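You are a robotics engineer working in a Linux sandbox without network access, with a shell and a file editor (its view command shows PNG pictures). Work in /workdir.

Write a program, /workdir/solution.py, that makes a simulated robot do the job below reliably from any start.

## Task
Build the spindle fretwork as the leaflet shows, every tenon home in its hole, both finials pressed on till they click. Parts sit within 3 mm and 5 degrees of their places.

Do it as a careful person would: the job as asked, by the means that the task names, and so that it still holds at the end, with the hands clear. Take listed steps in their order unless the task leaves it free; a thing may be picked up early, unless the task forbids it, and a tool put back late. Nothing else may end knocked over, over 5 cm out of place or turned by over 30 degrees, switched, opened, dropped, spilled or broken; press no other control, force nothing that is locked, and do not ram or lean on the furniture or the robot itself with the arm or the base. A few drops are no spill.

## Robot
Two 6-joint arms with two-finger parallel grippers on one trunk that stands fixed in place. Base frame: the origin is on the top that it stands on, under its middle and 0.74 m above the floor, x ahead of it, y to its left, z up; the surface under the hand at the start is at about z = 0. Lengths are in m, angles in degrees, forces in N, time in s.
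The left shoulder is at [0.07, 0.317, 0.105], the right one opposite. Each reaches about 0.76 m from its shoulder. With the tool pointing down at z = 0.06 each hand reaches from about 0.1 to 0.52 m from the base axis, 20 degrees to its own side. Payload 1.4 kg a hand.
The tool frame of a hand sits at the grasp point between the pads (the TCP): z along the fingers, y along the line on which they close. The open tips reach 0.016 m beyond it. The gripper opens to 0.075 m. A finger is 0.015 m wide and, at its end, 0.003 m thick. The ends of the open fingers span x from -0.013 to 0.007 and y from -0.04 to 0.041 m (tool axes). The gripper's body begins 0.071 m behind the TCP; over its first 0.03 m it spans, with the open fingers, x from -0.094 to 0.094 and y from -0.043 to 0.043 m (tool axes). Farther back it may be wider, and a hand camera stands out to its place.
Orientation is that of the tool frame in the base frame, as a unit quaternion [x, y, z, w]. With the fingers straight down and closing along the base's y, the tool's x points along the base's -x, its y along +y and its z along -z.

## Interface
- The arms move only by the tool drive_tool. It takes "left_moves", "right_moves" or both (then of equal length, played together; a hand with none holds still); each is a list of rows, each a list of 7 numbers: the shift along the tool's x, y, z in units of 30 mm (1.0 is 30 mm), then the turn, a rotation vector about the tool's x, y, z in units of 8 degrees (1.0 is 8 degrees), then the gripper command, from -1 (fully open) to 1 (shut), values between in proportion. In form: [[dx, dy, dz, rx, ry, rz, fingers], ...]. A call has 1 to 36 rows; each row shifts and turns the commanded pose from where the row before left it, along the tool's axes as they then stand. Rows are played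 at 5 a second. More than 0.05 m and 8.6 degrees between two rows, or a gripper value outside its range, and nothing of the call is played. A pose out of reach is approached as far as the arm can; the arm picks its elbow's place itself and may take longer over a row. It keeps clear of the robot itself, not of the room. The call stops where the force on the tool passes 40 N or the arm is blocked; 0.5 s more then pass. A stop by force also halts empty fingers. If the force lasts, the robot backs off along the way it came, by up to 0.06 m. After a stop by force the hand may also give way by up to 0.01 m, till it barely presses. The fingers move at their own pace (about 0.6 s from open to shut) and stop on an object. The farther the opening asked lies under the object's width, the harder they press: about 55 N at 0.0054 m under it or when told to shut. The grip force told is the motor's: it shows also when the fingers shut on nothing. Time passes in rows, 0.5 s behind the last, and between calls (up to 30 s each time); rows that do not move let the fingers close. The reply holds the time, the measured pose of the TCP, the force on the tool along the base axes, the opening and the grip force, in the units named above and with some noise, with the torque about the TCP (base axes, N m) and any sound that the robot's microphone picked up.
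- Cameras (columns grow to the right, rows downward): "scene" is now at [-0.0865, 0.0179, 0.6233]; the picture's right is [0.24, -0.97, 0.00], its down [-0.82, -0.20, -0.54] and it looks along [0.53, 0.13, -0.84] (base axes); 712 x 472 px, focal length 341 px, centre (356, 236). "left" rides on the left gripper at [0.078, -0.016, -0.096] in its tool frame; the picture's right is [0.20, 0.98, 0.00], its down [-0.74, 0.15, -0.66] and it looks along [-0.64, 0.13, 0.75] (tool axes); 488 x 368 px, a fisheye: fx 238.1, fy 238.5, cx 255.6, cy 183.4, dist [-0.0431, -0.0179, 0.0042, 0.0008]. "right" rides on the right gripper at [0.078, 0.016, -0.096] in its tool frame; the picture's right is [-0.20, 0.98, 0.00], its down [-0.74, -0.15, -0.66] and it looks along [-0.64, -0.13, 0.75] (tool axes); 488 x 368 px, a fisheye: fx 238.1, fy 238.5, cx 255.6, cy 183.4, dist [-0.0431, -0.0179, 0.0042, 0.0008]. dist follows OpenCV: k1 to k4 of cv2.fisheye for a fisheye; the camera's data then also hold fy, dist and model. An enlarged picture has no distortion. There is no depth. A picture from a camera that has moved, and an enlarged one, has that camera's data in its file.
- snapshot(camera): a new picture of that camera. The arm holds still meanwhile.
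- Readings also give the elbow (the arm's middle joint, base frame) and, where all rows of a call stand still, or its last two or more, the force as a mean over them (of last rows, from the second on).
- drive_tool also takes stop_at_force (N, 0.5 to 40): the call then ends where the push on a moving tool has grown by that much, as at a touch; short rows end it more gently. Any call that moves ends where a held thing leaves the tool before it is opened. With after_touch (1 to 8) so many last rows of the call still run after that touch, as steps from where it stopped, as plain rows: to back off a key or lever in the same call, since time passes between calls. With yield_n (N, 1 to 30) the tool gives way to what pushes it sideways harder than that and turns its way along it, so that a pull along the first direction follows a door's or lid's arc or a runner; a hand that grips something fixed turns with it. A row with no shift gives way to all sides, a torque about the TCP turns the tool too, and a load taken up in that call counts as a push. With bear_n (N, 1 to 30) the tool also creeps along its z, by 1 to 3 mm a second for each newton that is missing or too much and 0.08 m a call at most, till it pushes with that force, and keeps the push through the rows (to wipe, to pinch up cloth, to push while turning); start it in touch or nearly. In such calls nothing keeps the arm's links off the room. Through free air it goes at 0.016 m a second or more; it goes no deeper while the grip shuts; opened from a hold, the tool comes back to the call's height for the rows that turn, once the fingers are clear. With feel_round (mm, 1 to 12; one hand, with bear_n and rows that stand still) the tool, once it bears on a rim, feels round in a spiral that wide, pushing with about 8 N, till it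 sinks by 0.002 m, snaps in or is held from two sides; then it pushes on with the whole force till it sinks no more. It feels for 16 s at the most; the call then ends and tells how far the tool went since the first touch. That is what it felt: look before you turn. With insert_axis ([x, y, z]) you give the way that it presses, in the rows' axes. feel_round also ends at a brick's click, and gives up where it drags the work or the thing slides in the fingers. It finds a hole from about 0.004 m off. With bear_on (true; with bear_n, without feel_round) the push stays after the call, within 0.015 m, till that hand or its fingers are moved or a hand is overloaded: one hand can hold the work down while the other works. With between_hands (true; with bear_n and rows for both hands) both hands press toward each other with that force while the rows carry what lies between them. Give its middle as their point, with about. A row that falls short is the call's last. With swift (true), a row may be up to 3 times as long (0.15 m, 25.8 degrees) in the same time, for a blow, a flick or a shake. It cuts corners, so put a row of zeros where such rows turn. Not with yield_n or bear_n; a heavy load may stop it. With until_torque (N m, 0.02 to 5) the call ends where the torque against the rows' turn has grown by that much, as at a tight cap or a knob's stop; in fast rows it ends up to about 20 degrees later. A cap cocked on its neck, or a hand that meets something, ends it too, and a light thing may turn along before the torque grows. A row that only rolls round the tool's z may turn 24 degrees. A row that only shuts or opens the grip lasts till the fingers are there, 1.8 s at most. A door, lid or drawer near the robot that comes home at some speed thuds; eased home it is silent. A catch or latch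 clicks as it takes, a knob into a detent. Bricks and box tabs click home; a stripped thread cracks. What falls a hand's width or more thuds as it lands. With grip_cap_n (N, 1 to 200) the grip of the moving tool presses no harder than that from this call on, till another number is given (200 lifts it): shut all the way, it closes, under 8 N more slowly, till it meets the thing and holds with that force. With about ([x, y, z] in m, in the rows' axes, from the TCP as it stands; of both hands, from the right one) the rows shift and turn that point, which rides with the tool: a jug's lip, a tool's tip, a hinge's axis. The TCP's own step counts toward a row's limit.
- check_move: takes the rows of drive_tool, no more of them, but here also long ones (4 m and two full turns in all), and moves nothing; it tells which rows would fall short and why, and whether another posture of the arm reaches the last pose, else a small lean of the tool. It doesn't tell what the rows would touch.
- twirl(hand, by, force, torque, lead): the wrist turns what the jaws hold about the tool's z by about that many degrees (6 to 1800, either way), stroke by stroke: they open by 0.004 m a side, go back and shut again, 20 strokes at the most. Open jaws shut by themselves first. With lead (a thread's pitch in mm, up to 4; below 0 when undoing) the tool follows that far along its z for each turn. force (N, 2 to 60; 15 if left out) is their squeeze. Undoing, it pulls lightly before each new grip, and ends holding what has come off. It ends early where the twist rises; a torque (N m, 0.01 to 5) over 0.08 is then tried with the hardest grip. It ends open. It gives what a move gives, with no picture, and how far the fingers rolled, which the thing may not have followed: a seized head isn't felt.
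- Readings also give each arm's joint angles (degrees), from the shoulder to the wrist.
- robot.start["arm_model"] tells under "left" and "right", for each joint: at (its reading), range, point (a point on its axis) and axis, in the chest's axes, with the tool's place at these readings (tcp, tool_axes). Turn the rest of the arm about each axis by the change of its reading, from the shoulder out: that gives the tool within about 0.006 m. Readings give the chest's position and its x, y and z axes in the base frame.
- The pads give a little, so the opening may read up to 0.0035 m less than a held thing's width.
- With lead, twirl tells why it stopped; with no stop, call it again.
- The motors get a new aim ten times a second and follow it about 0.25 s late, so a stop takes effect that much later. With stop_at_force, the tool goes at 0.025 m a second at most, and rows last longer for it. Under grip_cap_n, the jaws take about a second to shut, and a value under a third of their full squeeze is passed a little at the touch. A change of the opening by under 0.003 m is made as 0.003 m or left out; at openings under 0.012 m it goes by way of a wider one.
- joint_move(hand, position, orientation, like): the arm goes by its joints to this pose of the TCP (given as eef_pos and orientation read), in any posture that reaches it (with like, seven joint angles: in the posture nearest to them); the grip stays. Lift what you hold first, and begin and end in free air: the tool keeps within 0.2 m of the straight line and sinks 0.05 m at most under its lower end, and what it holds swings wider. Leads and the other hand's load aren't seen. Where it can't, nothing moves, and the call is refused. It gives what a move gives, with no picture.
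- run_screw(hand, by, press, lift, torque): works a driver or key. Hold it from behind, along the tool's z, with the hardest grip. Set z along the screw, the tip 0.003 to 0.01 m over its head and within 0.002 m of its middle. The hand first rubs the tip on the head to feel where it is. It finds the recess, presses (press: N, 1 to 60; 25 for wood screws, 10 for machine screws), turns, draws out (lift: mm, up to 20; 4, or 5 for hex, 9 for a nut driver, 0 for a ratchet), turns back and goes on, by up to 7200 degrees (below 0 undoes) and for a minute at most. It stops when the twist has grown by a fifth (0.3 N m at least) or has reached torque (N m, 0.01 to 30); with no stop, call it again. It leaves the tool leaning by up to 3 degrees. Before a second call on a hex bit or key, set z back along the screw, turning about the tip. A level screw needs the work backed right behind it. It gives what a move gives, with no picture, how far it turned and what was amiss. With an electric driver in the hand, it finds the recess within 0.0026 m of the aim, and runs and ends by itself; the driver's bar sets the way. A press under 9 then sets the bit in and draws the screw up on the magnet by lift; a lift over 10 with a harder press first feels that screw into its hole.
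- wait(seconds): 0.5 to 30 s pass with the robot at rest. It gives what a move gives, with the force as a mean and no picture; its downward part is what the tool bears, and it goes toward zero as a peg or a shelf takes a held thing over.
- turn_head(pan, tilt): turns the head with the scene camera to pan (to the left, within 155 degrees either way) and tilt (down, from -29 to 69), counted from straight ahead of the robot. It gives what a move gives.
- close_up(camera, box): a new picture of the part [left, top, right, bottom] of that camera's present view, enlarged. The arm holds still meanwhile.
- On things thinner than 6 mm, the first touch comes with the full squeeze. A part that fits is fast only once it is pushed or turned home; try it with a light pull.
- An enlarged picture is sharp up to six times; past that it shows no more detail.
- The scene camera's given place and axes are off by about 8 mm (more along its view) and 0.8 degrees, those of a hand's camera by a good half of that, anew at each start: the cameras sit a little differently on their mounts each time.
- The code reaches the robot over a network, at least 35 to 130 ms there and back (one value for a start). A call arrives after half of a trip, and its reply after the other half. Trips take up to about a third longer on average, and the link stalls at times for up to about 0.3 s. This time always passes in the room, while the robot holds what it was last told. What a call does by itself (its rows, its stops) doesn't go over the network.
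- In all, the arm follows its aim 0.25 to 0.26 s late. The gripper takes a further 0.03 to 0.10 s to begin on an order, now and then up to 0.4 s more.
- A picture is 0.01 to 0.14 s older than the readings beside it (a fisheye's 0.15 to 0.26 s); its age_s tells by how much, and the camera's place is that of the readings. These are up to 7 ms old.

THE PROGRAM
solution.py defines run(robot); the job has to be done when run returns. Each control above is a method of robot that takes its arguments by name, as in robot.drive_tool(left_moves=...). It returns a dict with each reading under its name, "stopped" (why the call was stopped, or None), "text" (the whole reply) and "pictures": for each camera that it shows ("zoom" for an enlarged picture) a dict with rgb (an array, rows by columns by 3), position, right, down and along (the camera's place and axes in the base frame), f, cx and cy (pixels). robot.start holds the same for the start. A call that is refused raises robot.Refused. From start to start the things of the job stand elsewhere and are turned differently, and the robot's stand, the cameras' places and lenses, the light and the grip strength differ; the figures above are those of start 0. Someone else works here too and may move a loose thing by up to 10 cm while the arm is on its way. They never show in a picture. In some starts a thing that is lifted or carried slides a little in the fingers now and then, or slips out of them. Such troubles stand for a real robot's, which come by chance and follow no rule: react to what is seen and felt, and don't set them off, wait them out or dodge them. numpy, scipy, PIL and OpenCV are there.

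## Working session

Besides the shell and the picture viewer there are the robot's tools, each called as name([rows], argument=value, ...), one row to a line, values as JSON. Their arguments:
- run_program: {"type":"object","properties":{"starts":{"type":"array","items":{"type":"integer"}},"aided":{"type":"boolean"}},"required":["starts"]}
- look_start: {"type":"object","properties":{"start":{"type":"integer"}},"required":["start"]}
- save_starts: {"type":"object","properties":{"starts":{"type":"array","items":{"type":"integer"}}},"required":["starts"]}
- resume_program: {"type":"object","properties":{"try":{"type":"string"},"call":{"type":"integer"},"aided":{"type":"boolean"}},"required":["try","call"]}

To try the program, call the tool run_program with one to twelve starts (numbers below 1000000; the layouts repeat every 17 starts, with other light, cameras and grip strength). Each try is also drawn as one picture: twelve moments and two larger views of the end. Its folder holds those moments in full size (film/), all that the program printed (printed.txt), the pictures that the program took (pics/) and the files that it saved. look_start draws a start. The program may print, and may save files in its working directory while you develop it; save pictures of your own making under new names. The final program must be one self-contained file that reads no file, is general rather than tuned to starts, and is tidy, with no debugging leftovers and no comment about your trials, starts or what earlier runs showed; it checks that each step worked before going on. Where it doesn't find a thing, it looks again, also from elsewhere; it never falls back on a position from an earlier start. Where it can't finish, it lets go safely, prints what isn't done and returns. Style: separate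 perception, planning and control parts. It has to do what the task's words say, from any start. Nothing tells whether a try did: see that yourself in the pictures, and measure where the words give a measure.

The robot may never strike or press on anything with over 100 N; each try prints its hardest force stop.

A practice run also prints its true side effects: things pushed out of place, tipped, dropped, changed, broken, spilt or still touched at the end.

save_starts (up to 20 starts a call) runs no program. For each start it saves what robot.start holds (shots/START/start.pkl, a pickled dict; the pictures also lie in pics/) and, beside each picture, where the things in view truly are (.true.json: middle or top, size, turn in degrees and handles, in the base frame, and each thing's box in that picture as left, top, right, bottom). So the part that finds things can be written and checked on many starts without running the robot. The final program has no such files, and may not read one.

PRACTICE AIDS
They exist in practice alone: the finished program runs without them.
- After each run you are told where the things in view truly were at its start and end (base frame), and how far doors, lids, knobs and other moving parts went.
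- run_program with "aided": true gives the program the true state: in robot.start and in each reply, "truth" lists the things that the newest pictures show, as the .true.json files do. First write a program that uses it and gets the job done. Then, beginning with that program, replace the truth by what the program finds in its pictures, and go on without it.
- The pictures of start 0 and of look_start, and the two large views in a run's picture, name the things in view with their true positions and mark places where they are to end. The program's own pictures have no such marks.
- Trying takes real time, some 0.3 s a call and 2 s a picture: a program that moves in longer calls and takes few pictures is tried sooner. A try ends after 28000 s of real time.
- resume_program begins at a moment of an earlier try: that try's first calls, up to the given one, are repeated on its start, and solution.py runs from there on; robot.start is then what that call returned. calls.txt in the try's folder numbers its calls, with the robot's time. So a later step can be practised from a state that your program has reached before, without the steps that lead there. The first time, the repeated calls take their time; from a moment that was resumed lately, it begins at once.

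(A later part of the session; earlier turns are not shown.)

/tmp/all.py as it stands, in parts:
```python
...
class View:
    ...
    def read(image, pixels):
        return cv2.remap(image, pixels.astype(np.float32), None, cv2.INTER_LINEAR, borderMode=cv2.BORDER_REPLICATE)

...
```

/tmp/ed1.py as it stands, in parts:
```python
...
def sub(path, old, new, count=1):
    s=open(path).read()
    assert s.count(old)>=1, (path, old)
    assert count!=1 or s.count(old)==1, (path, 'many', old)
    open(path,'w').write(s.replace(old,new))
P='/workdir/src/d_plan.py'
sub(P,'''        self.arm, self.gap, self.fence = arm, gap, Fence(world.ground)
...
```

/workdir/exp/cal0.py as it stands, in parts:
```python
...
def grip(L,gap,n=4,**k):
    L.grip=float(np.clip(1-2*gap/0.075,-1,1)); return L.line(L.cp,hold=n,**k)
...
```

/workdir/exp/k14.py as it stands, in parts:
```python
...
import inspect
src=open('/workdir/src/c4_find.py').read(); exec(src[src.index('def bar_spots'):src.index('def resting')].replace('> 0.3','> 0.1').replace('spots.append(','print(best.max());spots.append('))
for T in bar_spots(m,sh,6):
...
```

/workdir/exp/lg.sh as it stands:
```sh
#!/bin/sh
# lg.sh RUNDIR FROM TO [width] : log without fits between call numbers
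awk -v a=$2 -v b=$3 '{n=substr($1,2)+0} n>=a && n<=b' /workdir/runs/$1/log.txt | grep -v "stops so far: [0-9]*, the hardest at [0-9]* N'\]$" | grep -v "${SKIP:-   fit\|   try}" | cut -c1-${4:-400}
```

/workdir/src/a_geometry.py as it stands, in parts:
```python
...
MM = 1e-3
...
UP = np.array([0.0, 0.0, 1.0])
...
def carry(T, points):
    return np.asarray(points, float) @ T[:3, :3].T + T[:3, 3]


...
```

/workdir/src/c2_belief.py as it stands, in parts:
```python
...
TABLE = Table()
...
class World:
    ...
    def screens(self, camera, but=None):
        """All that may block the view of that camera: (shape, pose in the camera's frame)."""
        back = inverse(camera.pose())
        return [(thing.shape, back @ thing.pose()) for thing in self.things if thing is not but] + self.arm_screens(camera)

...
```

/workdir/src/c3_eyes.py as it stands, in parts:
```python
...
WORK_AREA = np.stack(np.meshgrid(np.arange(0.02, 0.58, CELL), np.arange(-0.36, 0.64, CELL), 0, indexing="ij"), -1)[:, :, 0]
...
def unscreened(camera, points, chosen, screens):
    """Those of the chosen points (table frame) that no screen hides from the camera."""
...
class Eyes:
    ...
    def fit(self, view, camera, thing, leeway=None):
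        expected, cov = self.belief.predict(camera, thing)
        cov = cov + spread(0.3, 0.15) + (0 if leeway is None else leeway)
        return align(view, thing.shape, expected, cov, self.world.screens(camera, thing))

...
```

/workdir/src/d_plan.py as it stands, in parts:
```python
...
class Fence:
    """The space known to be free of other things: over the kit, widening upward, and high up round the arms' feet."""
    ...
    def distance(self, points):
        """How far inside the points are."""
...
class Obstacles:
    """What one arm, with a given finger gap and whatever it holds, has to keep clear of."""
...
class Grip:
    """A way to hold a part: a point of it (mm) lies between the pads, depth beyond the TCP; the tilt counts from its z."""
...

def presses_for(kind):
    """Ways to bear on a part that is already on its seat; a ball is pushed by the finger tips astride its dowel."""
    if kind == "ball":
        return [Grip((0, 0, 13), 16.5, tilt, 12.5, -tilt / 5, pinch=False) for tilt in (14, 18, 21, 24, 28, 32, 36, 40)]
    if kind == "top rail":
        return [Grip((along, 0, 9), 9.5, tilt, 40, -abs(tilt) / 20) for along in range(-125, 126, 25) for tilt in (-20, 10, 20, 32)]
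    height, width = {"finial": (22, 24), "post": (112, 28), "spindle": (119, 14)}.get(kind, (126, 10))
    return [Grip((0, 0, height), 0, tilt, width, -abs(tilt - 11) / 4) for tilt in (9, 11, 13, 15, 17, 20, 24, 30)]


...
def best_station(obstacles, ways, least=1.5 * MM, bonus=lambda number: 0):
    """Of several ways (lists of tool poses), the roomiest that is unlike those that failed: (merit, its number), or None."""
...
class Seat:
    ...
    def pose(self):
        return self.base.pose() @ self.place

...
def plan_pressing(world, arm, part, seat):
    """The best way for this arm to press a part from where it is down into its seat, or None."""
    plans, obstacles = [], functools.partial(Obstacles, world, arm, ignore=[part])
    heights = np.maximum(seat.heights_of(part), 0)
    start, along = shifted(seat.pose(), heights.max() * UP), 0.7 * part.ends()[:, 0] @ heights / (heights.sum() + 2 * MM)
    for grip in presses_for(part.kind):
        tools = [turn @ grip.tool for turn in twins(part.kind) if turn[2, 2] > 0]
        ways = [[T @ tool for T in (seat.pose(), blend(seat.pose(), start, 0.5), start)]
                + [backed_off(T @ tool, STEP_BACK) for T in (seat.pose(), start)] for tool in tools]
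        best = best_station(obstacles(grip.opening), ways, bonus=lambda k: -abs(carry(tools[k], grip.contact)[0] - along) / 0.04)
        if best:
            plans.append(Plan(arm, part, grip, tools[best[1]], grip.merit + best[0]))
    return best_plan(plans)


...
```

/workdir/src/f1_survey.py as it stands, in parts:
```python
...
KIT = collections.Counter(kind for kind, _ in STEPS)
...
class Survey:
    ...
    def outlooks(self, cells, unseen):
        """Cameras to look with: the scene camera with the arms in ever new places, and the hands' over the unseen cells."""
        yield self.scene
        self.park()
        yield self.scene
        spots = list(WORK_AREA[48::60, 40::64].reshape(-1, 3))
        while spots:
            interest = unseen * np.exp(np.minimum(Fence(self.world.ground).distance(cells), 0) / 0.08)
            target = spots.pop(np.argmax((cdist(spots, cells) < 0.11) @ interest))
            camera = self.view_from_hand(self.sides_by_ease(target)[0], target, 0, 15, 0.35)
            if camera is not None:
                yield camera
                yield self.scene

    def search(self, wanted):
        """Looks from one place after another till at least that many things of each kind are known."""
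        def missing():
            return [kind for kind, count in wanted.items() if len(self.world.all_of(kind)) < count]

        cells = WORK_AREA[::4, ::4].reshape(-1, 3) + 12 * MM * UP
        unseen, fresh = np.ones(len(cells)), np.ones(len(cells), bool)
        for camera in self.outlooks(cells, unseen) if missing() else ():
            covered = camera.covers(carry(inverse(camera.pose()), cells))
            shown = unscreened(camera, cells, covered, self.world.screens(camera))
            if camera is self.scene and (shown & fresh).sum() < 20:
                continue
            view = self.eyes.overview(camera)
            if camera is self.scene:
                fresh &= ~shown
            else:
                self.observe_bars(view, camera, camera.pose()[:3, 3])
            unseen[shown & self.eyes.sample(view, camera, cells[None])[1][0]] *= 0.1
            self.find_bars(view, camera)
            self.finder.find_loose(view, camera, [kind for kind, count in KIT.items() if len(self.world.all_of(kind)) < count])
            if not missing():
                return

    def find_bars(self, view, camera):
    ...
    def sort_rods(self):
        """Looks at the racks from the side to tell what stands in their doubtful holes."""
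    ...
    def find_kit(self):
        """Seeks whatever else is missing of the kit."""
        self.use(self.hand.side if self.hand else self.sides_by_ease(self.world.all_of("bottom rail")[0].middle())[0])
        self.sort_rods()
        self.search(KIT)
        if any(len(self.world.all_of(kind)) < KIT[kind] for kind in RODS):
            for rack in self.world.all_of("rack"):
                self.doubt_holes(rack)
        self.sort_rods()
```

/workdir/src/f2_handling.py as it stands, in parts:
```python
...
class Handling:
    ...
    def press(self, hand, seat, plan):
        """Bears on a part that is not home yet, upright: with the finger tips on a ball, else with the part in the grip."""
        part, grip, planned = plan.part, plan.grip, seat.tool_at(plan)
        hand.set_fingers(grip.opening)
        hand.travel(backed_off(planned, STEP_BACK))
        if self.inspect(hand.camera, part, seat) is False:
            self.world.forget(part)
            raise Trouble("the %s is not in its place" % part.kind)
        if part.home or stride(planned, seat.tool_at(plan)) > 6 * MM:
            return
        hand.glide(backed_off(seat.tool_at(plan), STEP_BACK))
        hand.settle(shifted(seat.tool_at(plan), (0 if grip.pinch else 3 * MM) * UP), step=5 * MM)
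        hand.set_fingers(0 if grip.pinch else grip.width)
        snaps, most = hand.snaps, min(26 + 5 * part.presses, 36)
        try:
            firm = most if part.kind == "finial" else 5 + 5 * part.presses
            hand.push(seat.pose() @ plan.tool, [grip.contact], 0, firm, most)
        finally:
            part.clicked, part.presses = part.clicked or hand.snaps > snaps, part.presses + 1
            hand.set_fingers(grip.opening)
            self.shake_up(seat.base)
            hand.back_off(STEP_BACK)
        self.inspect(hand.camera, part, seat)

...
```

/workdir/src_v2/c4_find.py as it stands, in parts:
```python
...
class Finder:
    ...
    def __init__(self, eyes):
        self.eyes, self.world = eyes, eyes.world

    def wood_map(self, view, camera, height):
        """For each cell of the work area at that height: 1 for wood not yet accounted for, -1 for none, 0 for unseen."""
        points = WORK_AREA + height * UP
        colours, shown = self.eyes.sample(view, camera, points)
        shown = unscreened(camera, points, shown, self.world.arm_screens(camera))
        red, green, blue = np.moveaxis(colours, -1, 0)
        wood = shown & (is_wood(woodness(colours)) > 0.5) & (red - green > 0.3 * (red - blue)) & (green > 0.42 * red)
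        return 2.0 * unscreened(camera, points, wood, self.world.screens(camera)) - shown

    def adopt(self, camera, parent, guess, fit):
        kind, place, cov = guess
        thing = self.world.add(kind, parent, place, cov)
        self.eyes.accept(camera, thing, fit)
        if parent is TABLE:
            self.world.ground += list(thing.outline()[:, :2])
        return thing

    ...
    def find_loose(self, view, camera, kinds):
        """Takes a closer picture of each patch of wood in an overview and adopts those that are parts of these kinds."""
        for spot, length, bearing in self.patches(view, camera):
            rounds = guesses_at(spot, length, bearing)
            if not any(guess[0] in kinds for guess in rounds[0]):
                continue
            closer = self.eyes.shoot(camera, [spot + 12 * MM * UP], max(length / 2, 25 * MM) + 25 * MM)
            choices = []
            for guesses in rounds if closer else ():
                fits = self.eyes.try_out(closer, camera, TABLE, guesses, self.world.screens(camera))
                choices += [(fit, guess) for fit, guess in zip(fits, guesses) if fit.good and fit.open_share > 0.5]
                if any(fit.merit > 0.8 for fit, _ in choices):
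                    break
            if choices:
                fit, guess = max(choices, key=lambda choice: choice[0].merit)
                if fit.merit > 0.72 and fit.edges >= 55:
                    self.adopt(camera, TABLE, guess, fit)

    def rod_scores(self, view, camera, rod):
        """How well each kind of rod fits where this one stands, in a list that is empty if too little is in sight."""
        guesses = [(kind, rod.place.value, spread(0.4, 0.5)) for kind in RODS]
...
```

```bash
cd /workdir; sh exp/lg.sh 024_start0 0 2000 420; ls runs/024_start0 | tail -12
```

```text
#0 == get_ready
#5 search {'bottom rail': 0, 'top rail': 0, 'rack': 0}
#19 == review
#20 open [('post', 1), ('post', 7), ('spindle', 3)]
#20 learn left
#32 cal left off [ 0.1  0.3 -0.6 -0.9 -0.6 -1.9] [0.4 0.3 0.8 0.6 0.2 0.3] mount [-1.7  1.7  1.1 -0.1  0.2  0.2] [0.4 0.6 0.5]
#36 search {'ball': 2}
#77 RESULT bott 5, post 6, low  4, spin 6, high 5, spin 4, low  7, post 6, ball 6, ball 4, ball 5, top  6, fini 5, fini 5, rack 5
#77 pick left low dowel tilt16 w10 merit -2.0 at [233.6 435.6  88. ]
#86 picked gap 8.6 off [-0.7  0.1 -0.1] axis 0.1
#86 put left low dowel tilt16 w10 merit -0.9 at [234.9 435.7 119.3] -> [305.9 211.4  24.1]
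#88   over seat [-1.2  2.6  6.9] lean 0.3 doubt 0.3
#90   over seat [ 0.2 -0.4  4.2] lean 0.1 doubt 0.2
#95   push end 15.0 firm inf most 7 -> 13.1 | 21.6:0N(1,0;0) 19.1:1N(-0,1;0) 16.2:1N(0,-0;0) 13.1:1N(-0,-1;0)
#103   push end 0.0 firm 4 most 22 -> 0.7 | 12.1:0N(0,-0;0) 10.6:1N(-0,-0;0) 7.7:1N(0,1;0) 5.0:-0N(0,-1;0) 0.3:1N(0,-1;0) -0.6:7N(0,0;0) -0.3:2N(-0,0;0)
#106   judge left low dowel True h [-0.] tip [-0.1 -0.8] home True  TRUE [310. 213.  86.] tilt 0
#113 PROBE tilt 14 gap 14.8
#123   push end 8.0 firm 4 most 7 -> 5.3 | 38.9:1N(0,-0;0) 37.7:1N(-0,-1;0) 35.6:1N(-1,0;0) 32.4:1N(0,0;0) 27.5:1N(-0,0;0) 19.6:1N(0,-0;0) 11.7:1N(-1,-0;0) 6.6:1N(0,0;0) 5.3:1N(-0,0;0)
#127   push end -14.0 firm 4 most 7 -> 6.0 | 4.7:5N(2,-1;0) 4.4:8N(1,-0;0) 4.8:4N(2,-0;1)
#137 PROBE tilt 22 gap 14.8
#146   push end 8.0 firm 4 most 7 -> 4.8 | 38.0:0N(0,-0;0) 35.7:1N(-0,0;0) 32.9:1N(1,-0;0) 27.9:1N(0,1;0) 20.3:1N(-0,-0;0) 12.5:1N(1,-0;0) 6.6:1N(-0,-0;0) 4.8:0N(-0,0;0)
#152   push end -14.0 firm 4 most 7 -> 2.8 | 3.0:-0N(1,-0;0) 1.3:2N(0,-1;0) 1.0:6N(4,-1;1) 0.6:10N(0,0;0) 1.4:1N(2,1;1)
#162 PROBE tilt 30 gap 14.8
#171   push end 8.0 firm 4 most 7 -> 4.6 | 38.0:1N(0,-0;0) 35.8:1N(-0,-0;0) 33.2:1N(0,0;0) 27.6:1N(0,0;0) 19.8:1N(0,0;0) 12.6:1N(-1,0;0) 7.0:1N(0,-1;0) 4.6:1N(-0,0;0)
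#180   push end -14.0 firm 4 most 7 -> -4.0 | 3.4:1N(0,0;0) 2.0:1N(-0,-0;0) -1.9:1N(0,-0;0) -3.9:5N(6,-2;2) -4.3:5N(4,-2;1) -4.5:6N(1,-0;0) -5.9:9N(-3,2;1) -4.7:0N(0,1;1)
ov0128.jpg
ov0129.jpg
ov0134.jpg
ov0153.jpg
ov0154.jpg
ov0159.jpg
ov0181.jpg
ov0182.jpg
pics
printed.txt
rec.pkl
solution.py
```

```bash
cd /workdir; SKIP=xxxx sh exp/lg.sh 024_start0 5 77 150; ls runs/024_start0/ov00[3-7]*.jpg | wc -l
```

```text
#5 search {'bottom rail': 0, 'top rail': 0, 'rack': 0}
#6    try s bottom rail q0.97 n183 s1 o1.00 [300.6 212.8  -7.1]  
#6    try s bottom rail q0.65 n160 s1 o1.00 [454.5 185.7 -14.5]  
#6    try s bottom rail q0.96 n183 s6 o1.00 [300.9 212.9  -7.5]  
#7    try s bottom rail q0.98 n360 s1 o1.00 [299.8 212.1  -6.7]  
#7    try s top rail q0.97 n154 s0 o1.00 [454.9 184.6  -0.3]  
#7    try s top rail q0.97 n154 s5 o1.00 [455.  184.6  -0.4]  
#7    try s top rail q0.25 n174 s3 o1.00 [295.8 -66.6  -0.4]  NO
#8    try s top rail q0.99 n307 s1 o1.00 [454.5 184.   -0.6]  
#8    try s rack q0.92 n66 s0 o0.51 [278.1 -53.4   0.1]  
#8    try s rack q0.87 n62 s1 o0.52 [328.1 435.9   0. ]  
#8    try s rack q0.82 n74 s6 o0.57 [278.1 -53.4   0.1]  
#9    try s rack q0.94 n163 s2 o0.65 [278.2 -54.1  -0.8]  
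#9    try s rack q0.88 n62 s1 o0.52 [328.6 435.6   0. ]  
#9    try s rack q0.53 n110 s10 o0.92 [328.6 435.8  -0.2]  NO
#9    try s rack q0.63 n76 s4 o0.63 [328.6 435.6  -0. ]  
#10    try s rack q0.94 n178 s4 o0.69 [328.4 434.9  -0.5]  
#11    try s low dowel q0.37 n274 s4 o1.00 [ 36.1 662.2  10.9] post:0.18 spin:0.24 low :0.35 high:0.22 NO
#12    try s ball q0.98 n131 s1 o1.00 [156.1  83.5  12.8] ball:0.98 fini:0.25 
#13    try s finial q0.98 n128 s1 o1.00 [221.9  24.3  12.1] ball:0.28 fini:0.98 
#14    try s ball q1.00 n107 s1 o1.00 [ 320.9 -166.9   12.7] ball:0.99 fini:0.30 
#15    try s finial q0.89 n159 s2 o1.00 [385.8  91.3  12.1] ball:0.28 fini:0.88 
#16    try s finial q0.27 n104 s3 o1.00 [ 447.6 -314.6   12.2] ball:0.15 fini:0.26 NO
#16    try s ball q0.35 n95 s6 o1.00 [ 461.1 -290.6   14.9] fini:0.15 ball:0.32 NO
#17    try s finial q0.26 n149 s4 o1.00 [ 452.2 -240.1   12. ] ball:0.23 fini:0.24 NO
#17    try s ball q0.37 n93 s6 o1.00 [ 460.9 -255.8   14.9] fini:0.17 ball:0.35 NO
#18    try s low dowel q0.35 n260 s1 o1.00 [579.7 259.2   7.8] post:0.18 spin:0.22 low :0.34 high:0.26 NO
#19    try s low dowel q0.38 n236 s8 o1.00 [570.7 134.6  16.6] post:0.31 spin:0.28 low :0.35 high:0.30 NO
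#19 == review
#20    fit s bottom rail q0.98 n315 s2 d0.7/0.0 
#20 open [('post', 1), ('post', 7), ('spindle', 3)]
#20 learn left
#22    fit l bottom rail q0.87 n176 s4 d8.2/3.3 
#22    fit l top rail q0.96 n151 s4 d1.0/0.3 
#22    fit l rack q0.87 n37 s2 d0.4/0.1 
#22    fit l rack q0.93 n29 s1 d0.2/0.2 
#24    fit l rack q0.95 n62 s5 d3.7/0.7 
#24    fit l bottom rail q0.98 n58 s1 d0.4/0.2 
#24    fit l top rail q0.99 n52 s1 d0.3/0.1 
#26    fit l top rail q0.97 n177 s2 d2.6/0.4 
#26    fit l bottom rail q1.00 n75 s0 d0.1/0.1 
#26    fit l rack q0.95 n26 s1 d0.3/0.1 
#28    fit l bottom rail q0.87 n176 s1 d1.4/0.5 
#28    fit l top rail q0.96 n151 s3 d1.0/0.2 
#28    fit l rack q0.82 n41 s2 d0.2/0.2 
#28    fit l rack q0.94 n26 s1 d0.3/0.1 
#30    fit l rack q0.98 n45 s1 d2.3/0.2 
#30    fit l bottom rail q0.93 n105 s1 d0.7/0.1 
#30    fit l top rail q0.95 n140 s3 d0.7/0.1 
#32    fit l top rail q0.92 n168 s2 d2.3/0.5 
#32    fit l bottom rail q1.00 n50 s1 d0.6/0.2 
#32 cal left off [ 0.1  0.3 -0.6 -0.9 -0.6 -1.9] [0.4 0.3 0.8 0.6 0.2 0.3] mount [-1.7  1.7  1.1 -0.1  0.2  0.2] [0.4 0.6 0.5]
#34    fit l rack q0.95 n94 s11 d2.5/0.7 
#34    try l low dowel q0.86 n94 s2 o0.89 [182.  -59.7  25.6] post:0.00 spin:0.28 low :0.85 high:0.54 
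#34    try l spindle q0.93 n96 s2 o0.89 [247.8 -56.4  25.9] post:0.09 spin:0.92 low :0.29 high:0.28 
#34    try l high dowel q0.89 n94 s2 o0.89 [313.8 -53.1  25.9] post:0.08 spin:0.38 low :0.54 high:0.88 
#34    try l low dowel q0.07 n94 s11 o0.89 [379.8 -50.4  27.2] post:0.02 spin:0.02 low :0.03 high:0.03 NO
#36    fit l rack q0.97 n87 s3 d2.9/0.4 
#36    try l low dowel q0.73 n116 s0 o0.91 [234.1 435.6  26.2] post:0.09 spin:0.24 low :0.73 high:0.58 
#36    try l post q0.81 n134 s2 o0.94 [300.4 434.3  26.4] post:0.80 spin:0.16 low :0.13 high:0.14 
#36    try l post q0.91 n122 s1 o0.92 [366.2 433.8  25.9] post:0.91 spin:0.14 low :0.11 high:0.13 
#36    try l spindle q0.88 n94 s0 o0.89 [432.1 432.9  25.9] post:0.11 spin:0.87 low :0.33 high:0.30 
#36 search {'ball': 2}
#40    try s finial q0.96 n13 s25 o0.14 [ 47.9 617.5  12.2] ball:0.36 fini:0.86 NO
#40    try s ball q0.90 n31 s10 o0.33 [ 40.8 578.4  15.1] fini:0.10 ball:0.86 
#42    fit l rack q0.86 n42 s1 d0.9/0.3 
#42    fit l top rail q0.98 n108 s1 d0.2/0.1 
#45    fit l bottom rail q0.87 n120 s1 d1.7/0.2 
#45    fit l rack q0.96 n75 s2 d0.6/0.3 
#45    fit l top rail q0.93 n126 s2 d0.6/0.1 
#46    try l finial q0.35 n62 s2 o1.00 [ 382.1 -362.8   11.7] ball:0.19 fini:0.35 NO
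#46    try l ball q0.38 n58 s12 o1.00 [ 401.6 -351.    14.8] fini:0.16 ball:0.34 NO
#47    try l finial q0.29 n77 s15 o1.00 [ 406.2 -325.5   11.6] ball:0.22 fini:0.23 NO
#47    try l ball q0.42 n78 s13 o1.00 [ 412.9 -300.7   14.9] fini:0.16 ball:0.37 NO
#48    try l finial q0.32 n111 s11 o1.00 [ 384.8 -279.9   12.2] ball:0.17 fini:0.28 NO
#48    try l ball q0.42 n75 s19 o1.00 [ 412.4 -299.7   15.1] fini:0.13 ball:0.35 NO
#49    try l finial q0.30 n102 s4 o1.00 [587.5 -25.2  12.1] ball:0.21 fini:0.29 NO
#49    try l ball q0.57 n86 s9 o1.00 [587.4   5.   15.8] fini:0.14 ball:0.54 
#50    try l finial q0.25 n102 s7 o1.00 [601.8  22.   11.8] ball:0.15 fini:0.23 NO
#50    try l ball q0.56 n86 s10 o1.00 [589.6  38.6  15.3] fini:0.12 ball:0.51 
#52    fit l bottom rail q0.86 n101 s1 d0.8/0.1 
#52    fit l rack q0.93 n82 s1 d0.5/0.1 
#52    fit l top rail q0.94 n89 s2 d0.5/0.1 
#53    try l finial q0.33 n33 s15 o0.66 [468.3 198.3  12.3] ball:0.21 fini:0.27 NO
#53    try l ball q0.40 n43 s9 o0.96 [442.8 191.2  15. ] fini:0.33 ball:0.36 NO
#54    try l finial q0.30 n46 s10 o0.70 [461.3 130.9  12. ] ball:0.14 fini:0.25 NO
#54    try l ball q0.67 n25 s37 o0.54 [464.9 170.   15.1] fini:0.31 ball:0.52 NO
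#55    try l finial q1.00 n23 s58 o0.29 [388.1  90.7  11.9] ball:0.15 fini:0.77 NO
#55    try l ball q0.43 n67 s15 o0.89 [454.3  94.7  14.9] fini:0.21 ball:0.37 NO
#56    try l finial q0.25 n66 s6 o0.79 [459.5  61.4  12. ] ball:0.20 fini:0.23 NO
#56    try l ball q0.44 n69 s7 o0.90 [454.6  90.9  15. ] fini:0.22 ball:0.41 NO
#57    try l finial q0.38 n77 s5 o0.81 [449.4  13.5  12.2] ball:0.18 fini:0.36 NO
#57    try l ball q0.54 n26 s6 o0.31 [446.2  30.5  29.2] fini:0.23 ball:0.52 NO
#58    try l ball q0.36 n51 s1 o1.00 [564.5 148.   12.8] ball:0.35 fini:0.33 NO
#58    try l ball q0.58 n46 s2 o1.00 [565.2 155.7  15.3] fini:0.28 ball:0.58 
#59    try l finial q0.41 n42 s13 o1.00 [578.7 188.4  12.2] ball:0.21 fini:0.36 NO
#59    try l ball q0.47 n42 s11 o1.00 [570.6 170.6  14.9] fini:0.20 ball:0.43 NO
#61    fit l bottom rail q1.00 n62 s2 d1.0/0.3 
#61    fit l rack q0.92 n30 s1 d0.3/0.1 
#61    fit l top rail q0.98 n168 s1 d0.2/0.1 
#62    try l ball q0.91 n35 s2 o0.78 [468.1 510.5  12.5] ball:0.90 fini:0.54 
#64    try s finial q0.32 n137 s3 o1.00 [ 509.5 -301.5   12. ] ball:0.23 fini:0.30 NO
#64    try s finial q0.42 n102 s3 o1.00 [ 520.6 -307.8    0.3] fini:0.41 ball:0.38 NO
#66    fit l bottom rail q0.89 n162 s1 d1.3/0.2 
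#66    fit l top rail q0.98 n157 s3 d1.0/0.1 
#66    fit l rack q0.95 n61 s2 d0.7/0.1 
#67    try l finial q0.51 n17 s11 o0.30 [225.9 -57.6  12. ] ball:0.14 fini:0.47 NO
#67    try l ball q0.47 n31 s4 o0.74 [229.2 -31.7  14.9] fini:0.19 ball:0.45 NO
#68    try l finial q0.41 n27 s13 o0.30 [327.8 -52.   12.2] ball:0.08 fini:0.35 NO
#68    try l ball q0.44 n58 s8 o0.72 [322.9 -26.9  14.8] fini:0.12 ball:0.41 NO
#69    try l finial q0.64 n30 s30 o0.29 [409.7 -17.6  12.1] ball:0.18 fini:0.52 NO
#69    try l ball q0.44 n66 s5 o0.74 [362.3 -24.7  14.9] fini:0.19 ball:0.42 NO
#70    try l finial q0.41 n66 s14 o1.00 [ 405.4 -345.1   12.6] ball:0.22 fini:0.35 NO
#70    try l ball q0.43 n47 s2 o1.00 [ 402.9 -340.7   14.7] fini:0.24 ball:0.42 NO
#71    try l finial q0.39 n51 s7 o1.00 [ 406.7 -333.6   11.9] ball:0.25 fini:0.37 NO
#71    try l ball q0.50 n45 s14 o1.00 [ 415.3 -311.3   15.3] fini:0.26 ball:0.45 NO
#72    try l finial q0.40 n62 s2 o1.00 [ 510.2 -325.3   12.2] ball:0.25 fini:0.39 NO
#72    try l ball q0.61 n52 s1 o1.00 [ 515.5 -301.8   14.4] fini:0.33 ball:0.61 
#73    try l finial q0.31 n100 s6 o1.00 [589.1 -30.5  12.2] ball:0.22 fini:0.29 NO
#73    try l ball q0.57 n87 s8 o1.00 [587.7 -10.6  15.9] fini:0.13 ball:0.54 
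#74    try l finial q0.25 n108 s8 o1.00 [599.8  -2.4  12.3] ball:0.20 fini:0.22 NO
#74    try l ball q0.58 n88 s11 o1.00 [590.2  14.6  15.4] fini:0.12 ball:0.54 
#76    fit l rack q0.79 n45 s5 d1.8/0.8 
#77    try l ball q0.97 n64 s3 o1.00 [467.9 510.   12. ] ball:0.95 fini:0.31 
#77 RESULT bott 5, post 6, low  4, spin 6, high 5, spin 4, low  7, post 6, ball 6, ball 4, ball 5, top  6, fini 5, fini 5, rack 5
#77 pick left low dowel tilt16 w10 merit -2.0 at [233.6 435.6  88. ]
38
```

```bash
cd /workdir; cat > /tmp/ed5.py <<'EOF'
exec(open('/tmp/ed1.py').read().split("P='/workdir")[0])
F='/workdir/src/c4_find.py'
sub(F,'''        points = WORK_AREA + height * UP
''','''        points, eye = WORK_AREA + height * UP, camera.pose()[:3, 3]
''')
sub(F,'''        return 2.0 * unscreened(camera, points, wood, self.world.screens(camera)) - shown
''','''        behind = eye + (points - eye) * eye[2] / (eye[2] - height)
        return 2.0 * unscreened(camera, behind, wood, self.world.screens(camera)) - shown
''')
sub(F,'''        self.eyes, self.world = eyes, eyes.world

    def wood_map''','''        self.eyes, self.world, self.leads = eyes, eyes.world, []

    def wood_map''')
sub(F,'''        """Takes a closer picture of each patch of wood in an overview and adopts those that are parts of these kinds."""
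''','''        """Takes a closer picture of each patch of wood in an overview and adopts those that are parts of these kinds.

        A patch that fits well but is too far away to be sure of is kept as a lead."""
''')
sub(F,'''                if fit.merit > 0.72 and fit.edges >= 55:
                    self.adopt(camera, TABLE, guess, fit)
''','''                if fit.merit > 0.72 and fit.edges >= 55:
                    self.adopt(camera, TABLE, guess, fit)
                elif fit.merit > 0.65:
                    self.leads.append(spot)
''')
S='/workdir/src/f1_survey.py'
sub(S,'''        while spots:
            interest = unseen * np.exp(np.minimum(Fence(self.world.ground).distance(cells), 0) / 0.08)
            target = spots.pop(np.argmax((cdist(spots, cells) < 0.11) @ interest))
''','''        for _ in range(14):
            interest = unseen * np.exp(np.minimum(Fence(self.world.ground).distance(cells), 0) / 0.08)
            leads = self.finder.leads
            target = leads.pop(0) if leads else spots.pop(np.argmax((cdist(spots, cells) < 0.11) @ interest))
''')
sub(S,'''            if not missing():
                return
''','''            if not missing():
                break
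''')
sub(S,'''        self.sort_rods()
        self.search(KIT)
''','''        self.sort_rods()
        self.search(KIT)
        self.finder.leads.clear()
''')
P='/workdir/src/d_plan.py'
sub(P,'''def presses_for(kind):
    """Ways to bear on a part that is already on its seat; a ball is pushed by the finger tips astride its dowel."""
    if kind == "ball":
        return [Grip((0, 0, 13), 16.5, tilt, 12.5, -tilt / 5, pinch=False) for tilt in (14, 18, 21, 24, 28, 32, 36, 40)]
''','''def presses_for(part):
    """Ways to bear on a part on its seat; a ball is pushed by the finger tips astride its dowel, tilted to clear the palm."""
    kind = part.kind
    if kind == "ball":
        least = 28 if part.parent.kind == "low dowel" else 11
        return [Grip((0, 0, 13), 16.5, least + more, 12.5, -more / 4, pinch=False) for more in range(0, 16, 3)]
''')
sub(P,'''    plans, obstacles = [], functools.partial(Obstacles, world, arm, ignore=[part])
''','''    plans, touched = [], [part, part.parent] if part.kind == "ball" else [part]
''')
sub(P,'for grip in presses_for(part.kind):','for grip in presses_for(part):')
sub(P,'''        best = best_station(obstacles(grip.opening), ways, bonus=lambda k: -abs(carry(tools[k], grip.contact)[0] - along) / 0.04)
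''','''        best = best_station(Obstacles(world, arm, grip.opening, ignore=touched), ways,
                            bonus=lambda k: -abs(carry(tools[k], grip.contact)[0] - along) / (40 * MM))
''')
sub('/workdir/src/f2_handling.py','min(26 + 5 * part.presses, 36)','min(29 + 3 * part.presses, 36)')
EOF
python3 /tmp/ed5.py; cd exp;  export OMP_NUM_THREADS=1; (python3 t6.py 0 1 2 3 4 5 6 7 8 > /tmp/a.txt 2>&1 &) ; python3 t6.py 9 10 11 12 13 14 15 16 > /tmp/b.txt 2>&1; sleep 20; cat /tmp/a.txt /tmp/b.txt; cd ..; sh exp/mk.sh watch full && echo built
```

```text
0 (0s) ba2:L20(-2)+L37(-3) ba4:L25(-2)+L11(-0) ba6:L25(-2)+L37(-3) to4:L32@69(-6)+L20@21(-3) fi1:L80(-5)+L15(-3) fi7:L70(-5)+L17(-3) cpu 8
1 (0s) ba2:L20(-2)+L37(-4) ba4:L20(-2)+L11(-0) ba6:L30(-2)+L37(-4) to4:L20@-3(-3)+L20@-3(-1) fi1:R80(-4)+L15(-3) fi7:L70(-5)+L24(-5) cpu 8
2 (0s) ba2:L20(-2)+L37(-3) ba4:L20(-2)+L11(-0) ba6:L25(-2)+L37(-3) to4:L32@44(-5)+L-20@3(-2) fi1:RELAY L83(-1)[176.  14.]>L80(-3)+L15(-3) fi7:RELAY L104(-1)[176.  14.]>L80(-3)+L20(-4) cpu 16
3 (1s) ba2:L20(-2)+L28(-4) ba4:L20(-2)+L11(-0) ba6:L20(-2)+L37(-3) to4:L32@119(-7)+L20@96(-4) fi1:RELAY L90(-1)E[384. 134.]>L80(-6)+L15(-3) fi7:R90(-6)+L15(-3) cpu 13
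4 (1s) ba2:L20(-2)+L37(-3) ba4:L25(-2)+L11(-0) ba6:L25(-2)+L37(-3) to4:L32@44(-6)+L20@21(-3) fi1:RELAY R90(-1)E[ 116. -134.]>R80(-3)+L15(-3) fi7:RELAY R-70(-1)[ 116. -106.]>L90(-4)+L17(-3) cpu 17
5 (0s) ba2:L25(-2)+L37(-3) ba4:L36(-4)+L11(-0) ba6:R30(-2)+L37(-3) to4:L32@44(-5)+L-20@3(-3) fi1:L80(-4)+L15(-3) fi7:RELAY L104(-1)[160. 141.]>L80(-3)+L17(-4) cpu 12
6 (0s) ba2:L20(-2)+L37(-3) ba4:L20(-2)+L11(-0) ba6:L20(-2)+L37(-3) to4:L32@-5(-4)+L20@-3(-2) fi1:L80(-5)+L15(-3) fi7:RELAY R-70(-2)[210. 120.]>L80(-4)+L24(-5) cpu 12
7 (0s) ba2:L20(-2)+L37(-3) ba4:L20(-2)+L11(-0) ba6:L20(-2)+L37(-4) to4:L20@-3(-3)+L20@-3(-1) fi1:L80(-5)+L15(-3) fi7:L70(-4)+R15(-3) cpu 8
8 (1s) ba2:L20(-2)+L37(-3) ba4:L25(-2)+L11(-0) ba6:L25(-2)+L37(-3) to4:L32@44(-5)+L-20@3(-2) fi1:L90(-4)+L15(-3) fi7:R70(-5)+R15(-3) cpu 8
9 (0s) ba2:L20(-2)+L37(-3) ba4:L20(-2)+L11(-0) ba6:L25(-2)+L37(-3) to4:L32@119(-8)+L-20@-71(-5) fi1:RELAY L97(-1)[130. 111.]>L80(-3)+L15(-3) fi7:RELAY L-62(-1)[430. 441.]>L80(-4)+L15(-3) cpu 14
10 (0s) ba2:L20(-2)+L37(-3) ba4:L20(-2)+L11(-1) ba6:L20(-2)+L37(-3) to4:L32@-5(-4)+L-20@3(-2) fi1:R80(-3)+L15(-3) fi7:RELAY L-70(-1)[210. -60.]>L80(-4)+R17(-3) cpu 12
11 (0s) ba2:L20(-2)+L37(-3) ba4:L20(-2)+L11(-0) ba6:L30(-3)+L37(-3) to4:L20@-3(-3)+L20@-3(-1) fi1:L80(-5)+L15(-3) fi7:RELAY L-90(-1)[430. 220.]>L80(-4)+L24(-5) cpu 12
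12 (0s) ba2:L20(-2)+L37(-3) ba4:L20(-2)+L11(-1) ba6:L20(-2)+L37(-3) to4:L32@-5(-4)+L20@-3(-2) fi1:R80(-4)+L15(-3) fi7:RELAY L-62(-1)[210. -60.]>L80(-4)+R17(-3) cpu 13
13 (0s) ba2:L20(-2)+L37(-3) ba4:L20(-2)+L11(-0) ba6:R25(-2)+L37(-3) to4:L32@-5(-4)+L20@-3(-2) fi1:R80(-4)+L15(-3) fi7:RELAY L111(-2)[160. 141.]>L80(-3)+L20(-4) cpu 12
14 (0s) ba2:L20(-2)+L37(-3) ba4:L20(-2)+L11(-0) ba6:L25(-2)+L37(-3) to4:L32@-5(-4)+L20@-3(-2) fi1:L80(-4)+L15(-3) fi7:R90(-5)+R20(-4) cpu 7
15 (1s) ba2:L20(-2)+L37(-3) ba4:L20(-2)+L11(-0) ba6:L20(-2)+L37(-3) to4:L20@71(-6)+L20@21(-3) fi1:L80(-8)+L15(-3) fi7:RELAY R125(-1)[386.  76.]>L80(-3)+L17(-3) cpu 15
16 (0s) ba2:L20(-2)+L37(-3) ba4:L20(-2)+L11(-0) ba6:L20(-2)+L37(-3) to4:L32@44(-5)+L20@-3(-2) fi1:R80(-3)+L15(-3) fi7:L80(-3)+L17(-3) cpu 7
built
```

run_program(starts=[3,4,9,15], aided=true)

```text
start 3: the program ran to its end; ended at 1417 s after 805 calls; force stops 0; side effects: none; picture: runs/025_start3/film.png
truly, at the start (base frame, m): wide bottom rail middle [0.254, 0.268, 0.012], turned -92.0 degrees; dark end post middle [0.19, 0.525, 0.097], turned -87.0 degrees; low collar dowel middle [0.215, -0.02, 0.088], turned -88.0 degrees; turned spindle middle [0.322, 0.531, 0.088], turned -87.0 degrees; high collar dowel middle [0.347, -0.016, 0.088], turned -88.0 degrees; turned spindle middle [0.281, -0.018, 0.088], turned -88.0 degrees; low collar dowel middle [0.124, 0.521, 0.088], turned -87.0 degrees; dark end post middle [0.256, 0.528, 0.097], turned -87.0 degrees; drilled ball middle [0.328, 0.182, 0.013], turned -20.0 degrees; drilled ball middle [0.33, 0.394, 0.013], turned -102.0 degrees; drilled ball middle [0.124, -0.014, 0.013], turned -95.0 degrees; narrow top rail middle [0.39, 0.24, 0.009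], turned -90.0 degrees; acorn finial middle [0.153, 0.204, 0.012], turned 153.0 degrees; acorn finial middle [0.453, -0.11, 0.012], turned -42.0 degrees; yellow twenty five amp breaker middle [0.33, -0.28, 0.033], turned -90.0 degrees; brass ground bar middle [0.415, -0.23, 0.008], turned -90.0 degrees
truly, at the end (base frame, m): wide bottom rail middle [0.254, 0.268, 0.012], turned -92.0 degrees; dark end post middle [0.259, 0.418, 0.095], turned -123.0 degrees; low collar dowel middle [0.251, 0.169, 0.086], turned -48.0 degrees; turned spindle middle [0.252, 0.218, 0.086], turned -156.0 degrees; high collar dowel middle [0.254, 0.269, 0.086], turned -54.0 degrees; turned spindle middle [0.256, 0.318, 0.086], turned -22.0 degrees; low collar dowel middle [0.258, 0.368, 0.086], turned -142.0 degrees; dark end post middle [0.249, 0.118, 0.095], turned 178.0 degrees; drilled ball middle [0.254, 0.269, 0.109], turned 47.0 degrees; drilled ball middle [0.258, 0.368, 0.067], turned -121.0 degrees; drilled ball middle [0.251, 0.168, 0.067], turned -37.0 degrees; narrow top rail middle [0.254, 0.268, 0.163], turned -92.0 degrees; acorn finial middle [0.259, 0.418, 0.193], turned -123.0 degrees; acorn finial middle [0.249, 0.118, 0.193], turned -121.0 degrees; drilled offcut middle [0.223, 0.526, 0.013], turned -87.0 degrees; subpanel enclosure middle [0.245, -0.49, 0.033], turned -90.0 degrees
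truly, parts that move: lift crank wheel turns from 0 (shut) to 2880 (open) degrees: -0 at the start, -0 to -0 on the way, -0 at the end
Setback: the ball is not where it was.
Setback: the left arm was stopped: stopped in row 8 (left hand): the held thing left the tool; the commanded pose is now the measured one.
Setback: no arm can bring a ball to its place.
Setback: no free way for the left arm.
The fretwork is built.
calls 805 pics 200 clock 1417 cpu 214

start 4: the program ran to its end; ended at 1313 s after 748 calls; force stops 0; side effects: none; picture: runs/025_start4/film.png
truly, at the start (base frame, m): wide bottom rail middle [0.311, 0.192, 0.012], turned -92.0 degrees; dark end post middle [0.312, 0.473, 0.097], turned -95.0 degrees; low collar dowel middle [0.246, -0.078, 0.088], turned -87.0 degrees; turned spindle middle [0.443, 0.461, 0.088], turned -95.0 degrees; high collar dowel middle [0.378, -0.072, 0.088], turned -87.0 degrees; turned spindle middle [0.312, -0.075, 0.088], turned -87.0 degrees; low collar dowel middle [0.246, 0.479, 0.088], turned -95.0 degrees; dark end post middle [0.377, 0.467, 0.097], turned -95.0 degrees; drilled ball middle [0.217, 0.099, 0.013], turned -97.0 degrees; drilled ball middle [0.497, 0.18, 0.013], turned -175.0 degrees; drilled ball middle [0.058, 0.108, 0.013], turned 59.0 degrees; narrow top rail middle [0.4, 0.225, 0.009], turned 93.0 degrees; acorn finial middle [0.22, 0.313, 0.012], turned -13.0 degrees; acorn finial middle [0.467, 0.008, 0.012], turned -124.0 degrees; red twenty amp breaker middle [0.38, -0.275, 0.033], turned -90.0 degrees; yellow twenty five amp breaker middle [0.38, -0.33, 0.033], turned -90.0 degrees
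truly, at the end (base frame, m): wide bottom rail middle [0.311, 0.192, 0.012], turned -92.0 degrees; dark end post middle [0.304, 0.043, 0.095], turned 178.0 degrees; low collar dowel middle [0.315, 0.292, 0.086], turned -39.0 degrees; turned spindle middle [0.309, 0.143, 0.086], turned -141.0 degrees; high collar dowel middle [0.311, 0.192, 0.086], turned -64.0 degrees; turned spindle middle [0.313, 0.243, 0.086], turned -54.0 degrees; low collar dowel middle [0.307, 0.092, 0.086], turned -172.0 degrees; dark end post middle [0.317, 0.342, 0.095], turned -113.0 degrees; drilled ball middle [0.306, 0.092, 0.067], turned -66.0 degrees; drilled ball middle [0.311, 0.192, 0.109], turned 158.0 degrees; drilled ball middle [0.316, 0.292, 0.067], turned -176.0 degrees; narrow top rail middle [0.311, 0.192, 0.163], turned 88.0 degrees; acorn finial middle [0.304, 0.043, 0.193], turned 163.0 degrees; acorn finial middle [0.317, 0.342, 0.193], turned -166.0 degrees; lift crank wheel middle [0.08, 0.86, 0.277], turned to -0.0 degrees (shut 0.0, open 2880.0)
truly, parts that move: lift crank wheel turns from 0 (shut) to 2880 (open) degrees: -0 at the start, -0 to -0 on the way, -0 at the end
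The fretwork is built.
calls 748 pics 148 clock 1313 cpu 114

start 9: the program ran to its end; ended at 1442 s after 789 calls; force stops 0; side effects: none; picture: runs/025_start9/film.png
truly, at the start (base frame, m): wide bottom rail middle [0.334, 0.309, 0.012], turned -83.0 degrees; dark end post middle [0.322, 0.548, 0.097], turned -94.0 degrees; low collar dowel middle [0.258, 0.04, 0.088], turned -90.0 degrees; turned spindle middle [0.454, 0.539, 0.088], turned -94.0 degrees; high collar dowel middle [0.39, 0.04, 0.088], turned -90.0 degrees; turned spindle middle [0.324, 0.04, 0.088], turned -90.0 degrees; low collar dowel middle [0.257, 0.553, 0.088], turned -94.0 degrees; dark end post middle [0.388, 0.544, 0.097], turned -94.0 degrees; drilled ball middle [0.107, 0.478, 0.013], turned 76.0 degrees; drilled ball middle [0.222, 0.121, 0.013], turned -8.0 degrees; drilled ball middle [0.178, -0.053, 0.013], turned -54.0 degrees; narrow top rail middle [0.46, 0.27, 0.009], turned -88.0 degrees; acorn finial middle [0.211, 0.195, 0.012], turned 33.0 degrees; acorn finial middle [0.452, -0.04, 0.012], turned 93.0 degrees; yellow twenty five amp breaker middle [0.38, -0.23, 0.033], turned -90.0 degrees; red twenty amp breaker middle [0.38, -0.175, 0.033], turned -90.0 degrees
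truly, at the end (base frame, m): wide bottom rail middle [0.334, 0.309, 0.012], turned -83.0 degrees; dark end post middle [0.352, 0.16, 0.095], turned -162.0 degrees; low collar dowel middle [0.322, 0.408, 0.086], turned -23.0 degrees; turned spindle middle [0.328, 0.358, 0.086], turned -113.0 degrees; high collar dowel middle [0.334, 0.309, 0.086], turned -53.0 degrees; turned spindle middle [0.34, 0.26, 0.086], turned -59.0 degrees; low collar dowel middle [0.345, 0.21, 0.086], turned -154.0 degrees; dark end post middle [0.316, 0.459, 0.095], turned -103.0 degrees; drilled ball middle [0.322, 0.408, 0.067], turned -84.0 degrees; drilled ball middle [0.334, 0.309, 0.109], turned 43.0 degrees; drilled ball middle [0.346, 0.21, 0.067], turned 21.0 degrees; narrow top rail middle [0.334, 0.309, 0.163], turned 97.0 degrees; acorn finial middle [0.352, 0.16, 0.193], turned 166.0 degrees; acorn finial middle [0.316, 0.459, 0.193], turned -161.0 degrees
truly, parts that move: lift crank wheel turns from 0 (shut) to 2880 (open) degrees: -0 at the start, -0 to -0 on the way, -0 at the end
Setback: the ball is not where it was.
Setback: the ball is not where it was.
The fretwork is built.
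calls 789 pics 201 clock 1441 cpu 247

start 15: the program ran to its end; ended at 1328 s after 766 calls; force stops 0; side effects: none; picture: runs/025_start15/film.png
truly, at the start (base frame, m): wide bottom rail middle [0.281, 0.192, 0.012], turned -91.0 degrees; dark end post middle [0.195, 0.472, 0.097], turned -91.0 degrees; low collar dowel middle [0.228, -0.066, 0.088], turned -89.0 degrees; turned spindle middle [0.327, 0.47, 0.088], turned -91.0 degrees; high collar dowel middle [0.36, -0.062, 0.088], turned -89.0 degrees; turned spindle middle [0.294, -0.064, 0.088], turned -89.0 degrees; low collar dowel middle [0.129, 0.473, 0.088], turned -91.0 degrees; dark end post middle [0.261, 0.471, 0.097], turned -91.0 degrees; drilled ball middle [0.137, 0.106, 0.013], turned 92.0 degrees; drilled ball middle [0.361, 0.27, 0.013], turned 145.0 degrees; drilled ball middle [0.136, 0.159, 0.013], turned -11.0 degrees; narrow top rail middle [0.455, 0.195, 0.009], turned 95.0 degrees; acorn finial middle [0.414, 0.464, 0.012], turned 149.0 degrees; acorn finial middle [0.141, 0.254, 0.012], turned 134.0 degrees; brass ground bar middle [0.415, -0.28, 0.008], turned -90.0 degrees; red twenty amp breaker middle [0.33, -0.275, 0.033], turned -90.0 degrees
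truly, at the end (base frame, m): wide bottom rail middle [0.281, 0.193, 0.012], turned -90.0 degrees; dark end post middle [0.282, 0.343, 0.095], turned -135.0 degrees; low collar dowel middle [0.28, 0.093, 0.086], turned -75.0 degrees; turned spindle middle [0.281, 0.143, 0.086], turned -164.0 degrees; high collar dowel middle [0.281, 0.193, 0.086], turned -67.0 degrees; turned spindle middle [0.281, 0.242, 0.086], turned -55.0 degrees; low collar dowel middle [0.281, 0.293, 0.086], turned -169.0 degrees; dark end post middle [0.279, 0.043, 0.095], turned -180.0 degrees; drilled ball middle [0.28, 0.092, 0.067], turned 57.0 degrees; drilled ball middle [0.281, 0.293, 0.067], turned 144.0 degrees; drilled ball middle [0.281, 0.193, 0.109], turned 70.0 degrees; narrow top rail middle [0.28, 0.193, 0.163], turned 90.0 degrees; acorn finial middle [0.282, 0.343, 0.193], turned -119.0 degrees; acorn finial middle [0.279, 0.043, 0.193], turned -93.0 degrees; lift crank wheel middle [0.03, 0.86, 0.277], turned to -0.0 degrees (shut 0.0, open 2880.0); drilled offcut middle [0.228, 0.472, 0.013], turned -91.0 degrees
truly, parts that move: lift crank wheel turns from 0 (shut) to 2880 (open) degrees: -0 at the start, -0 to -0 on the way, -0 at the end
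The fretwork is built.
calls 766 pics 155 clock 1328 cpu 138
```

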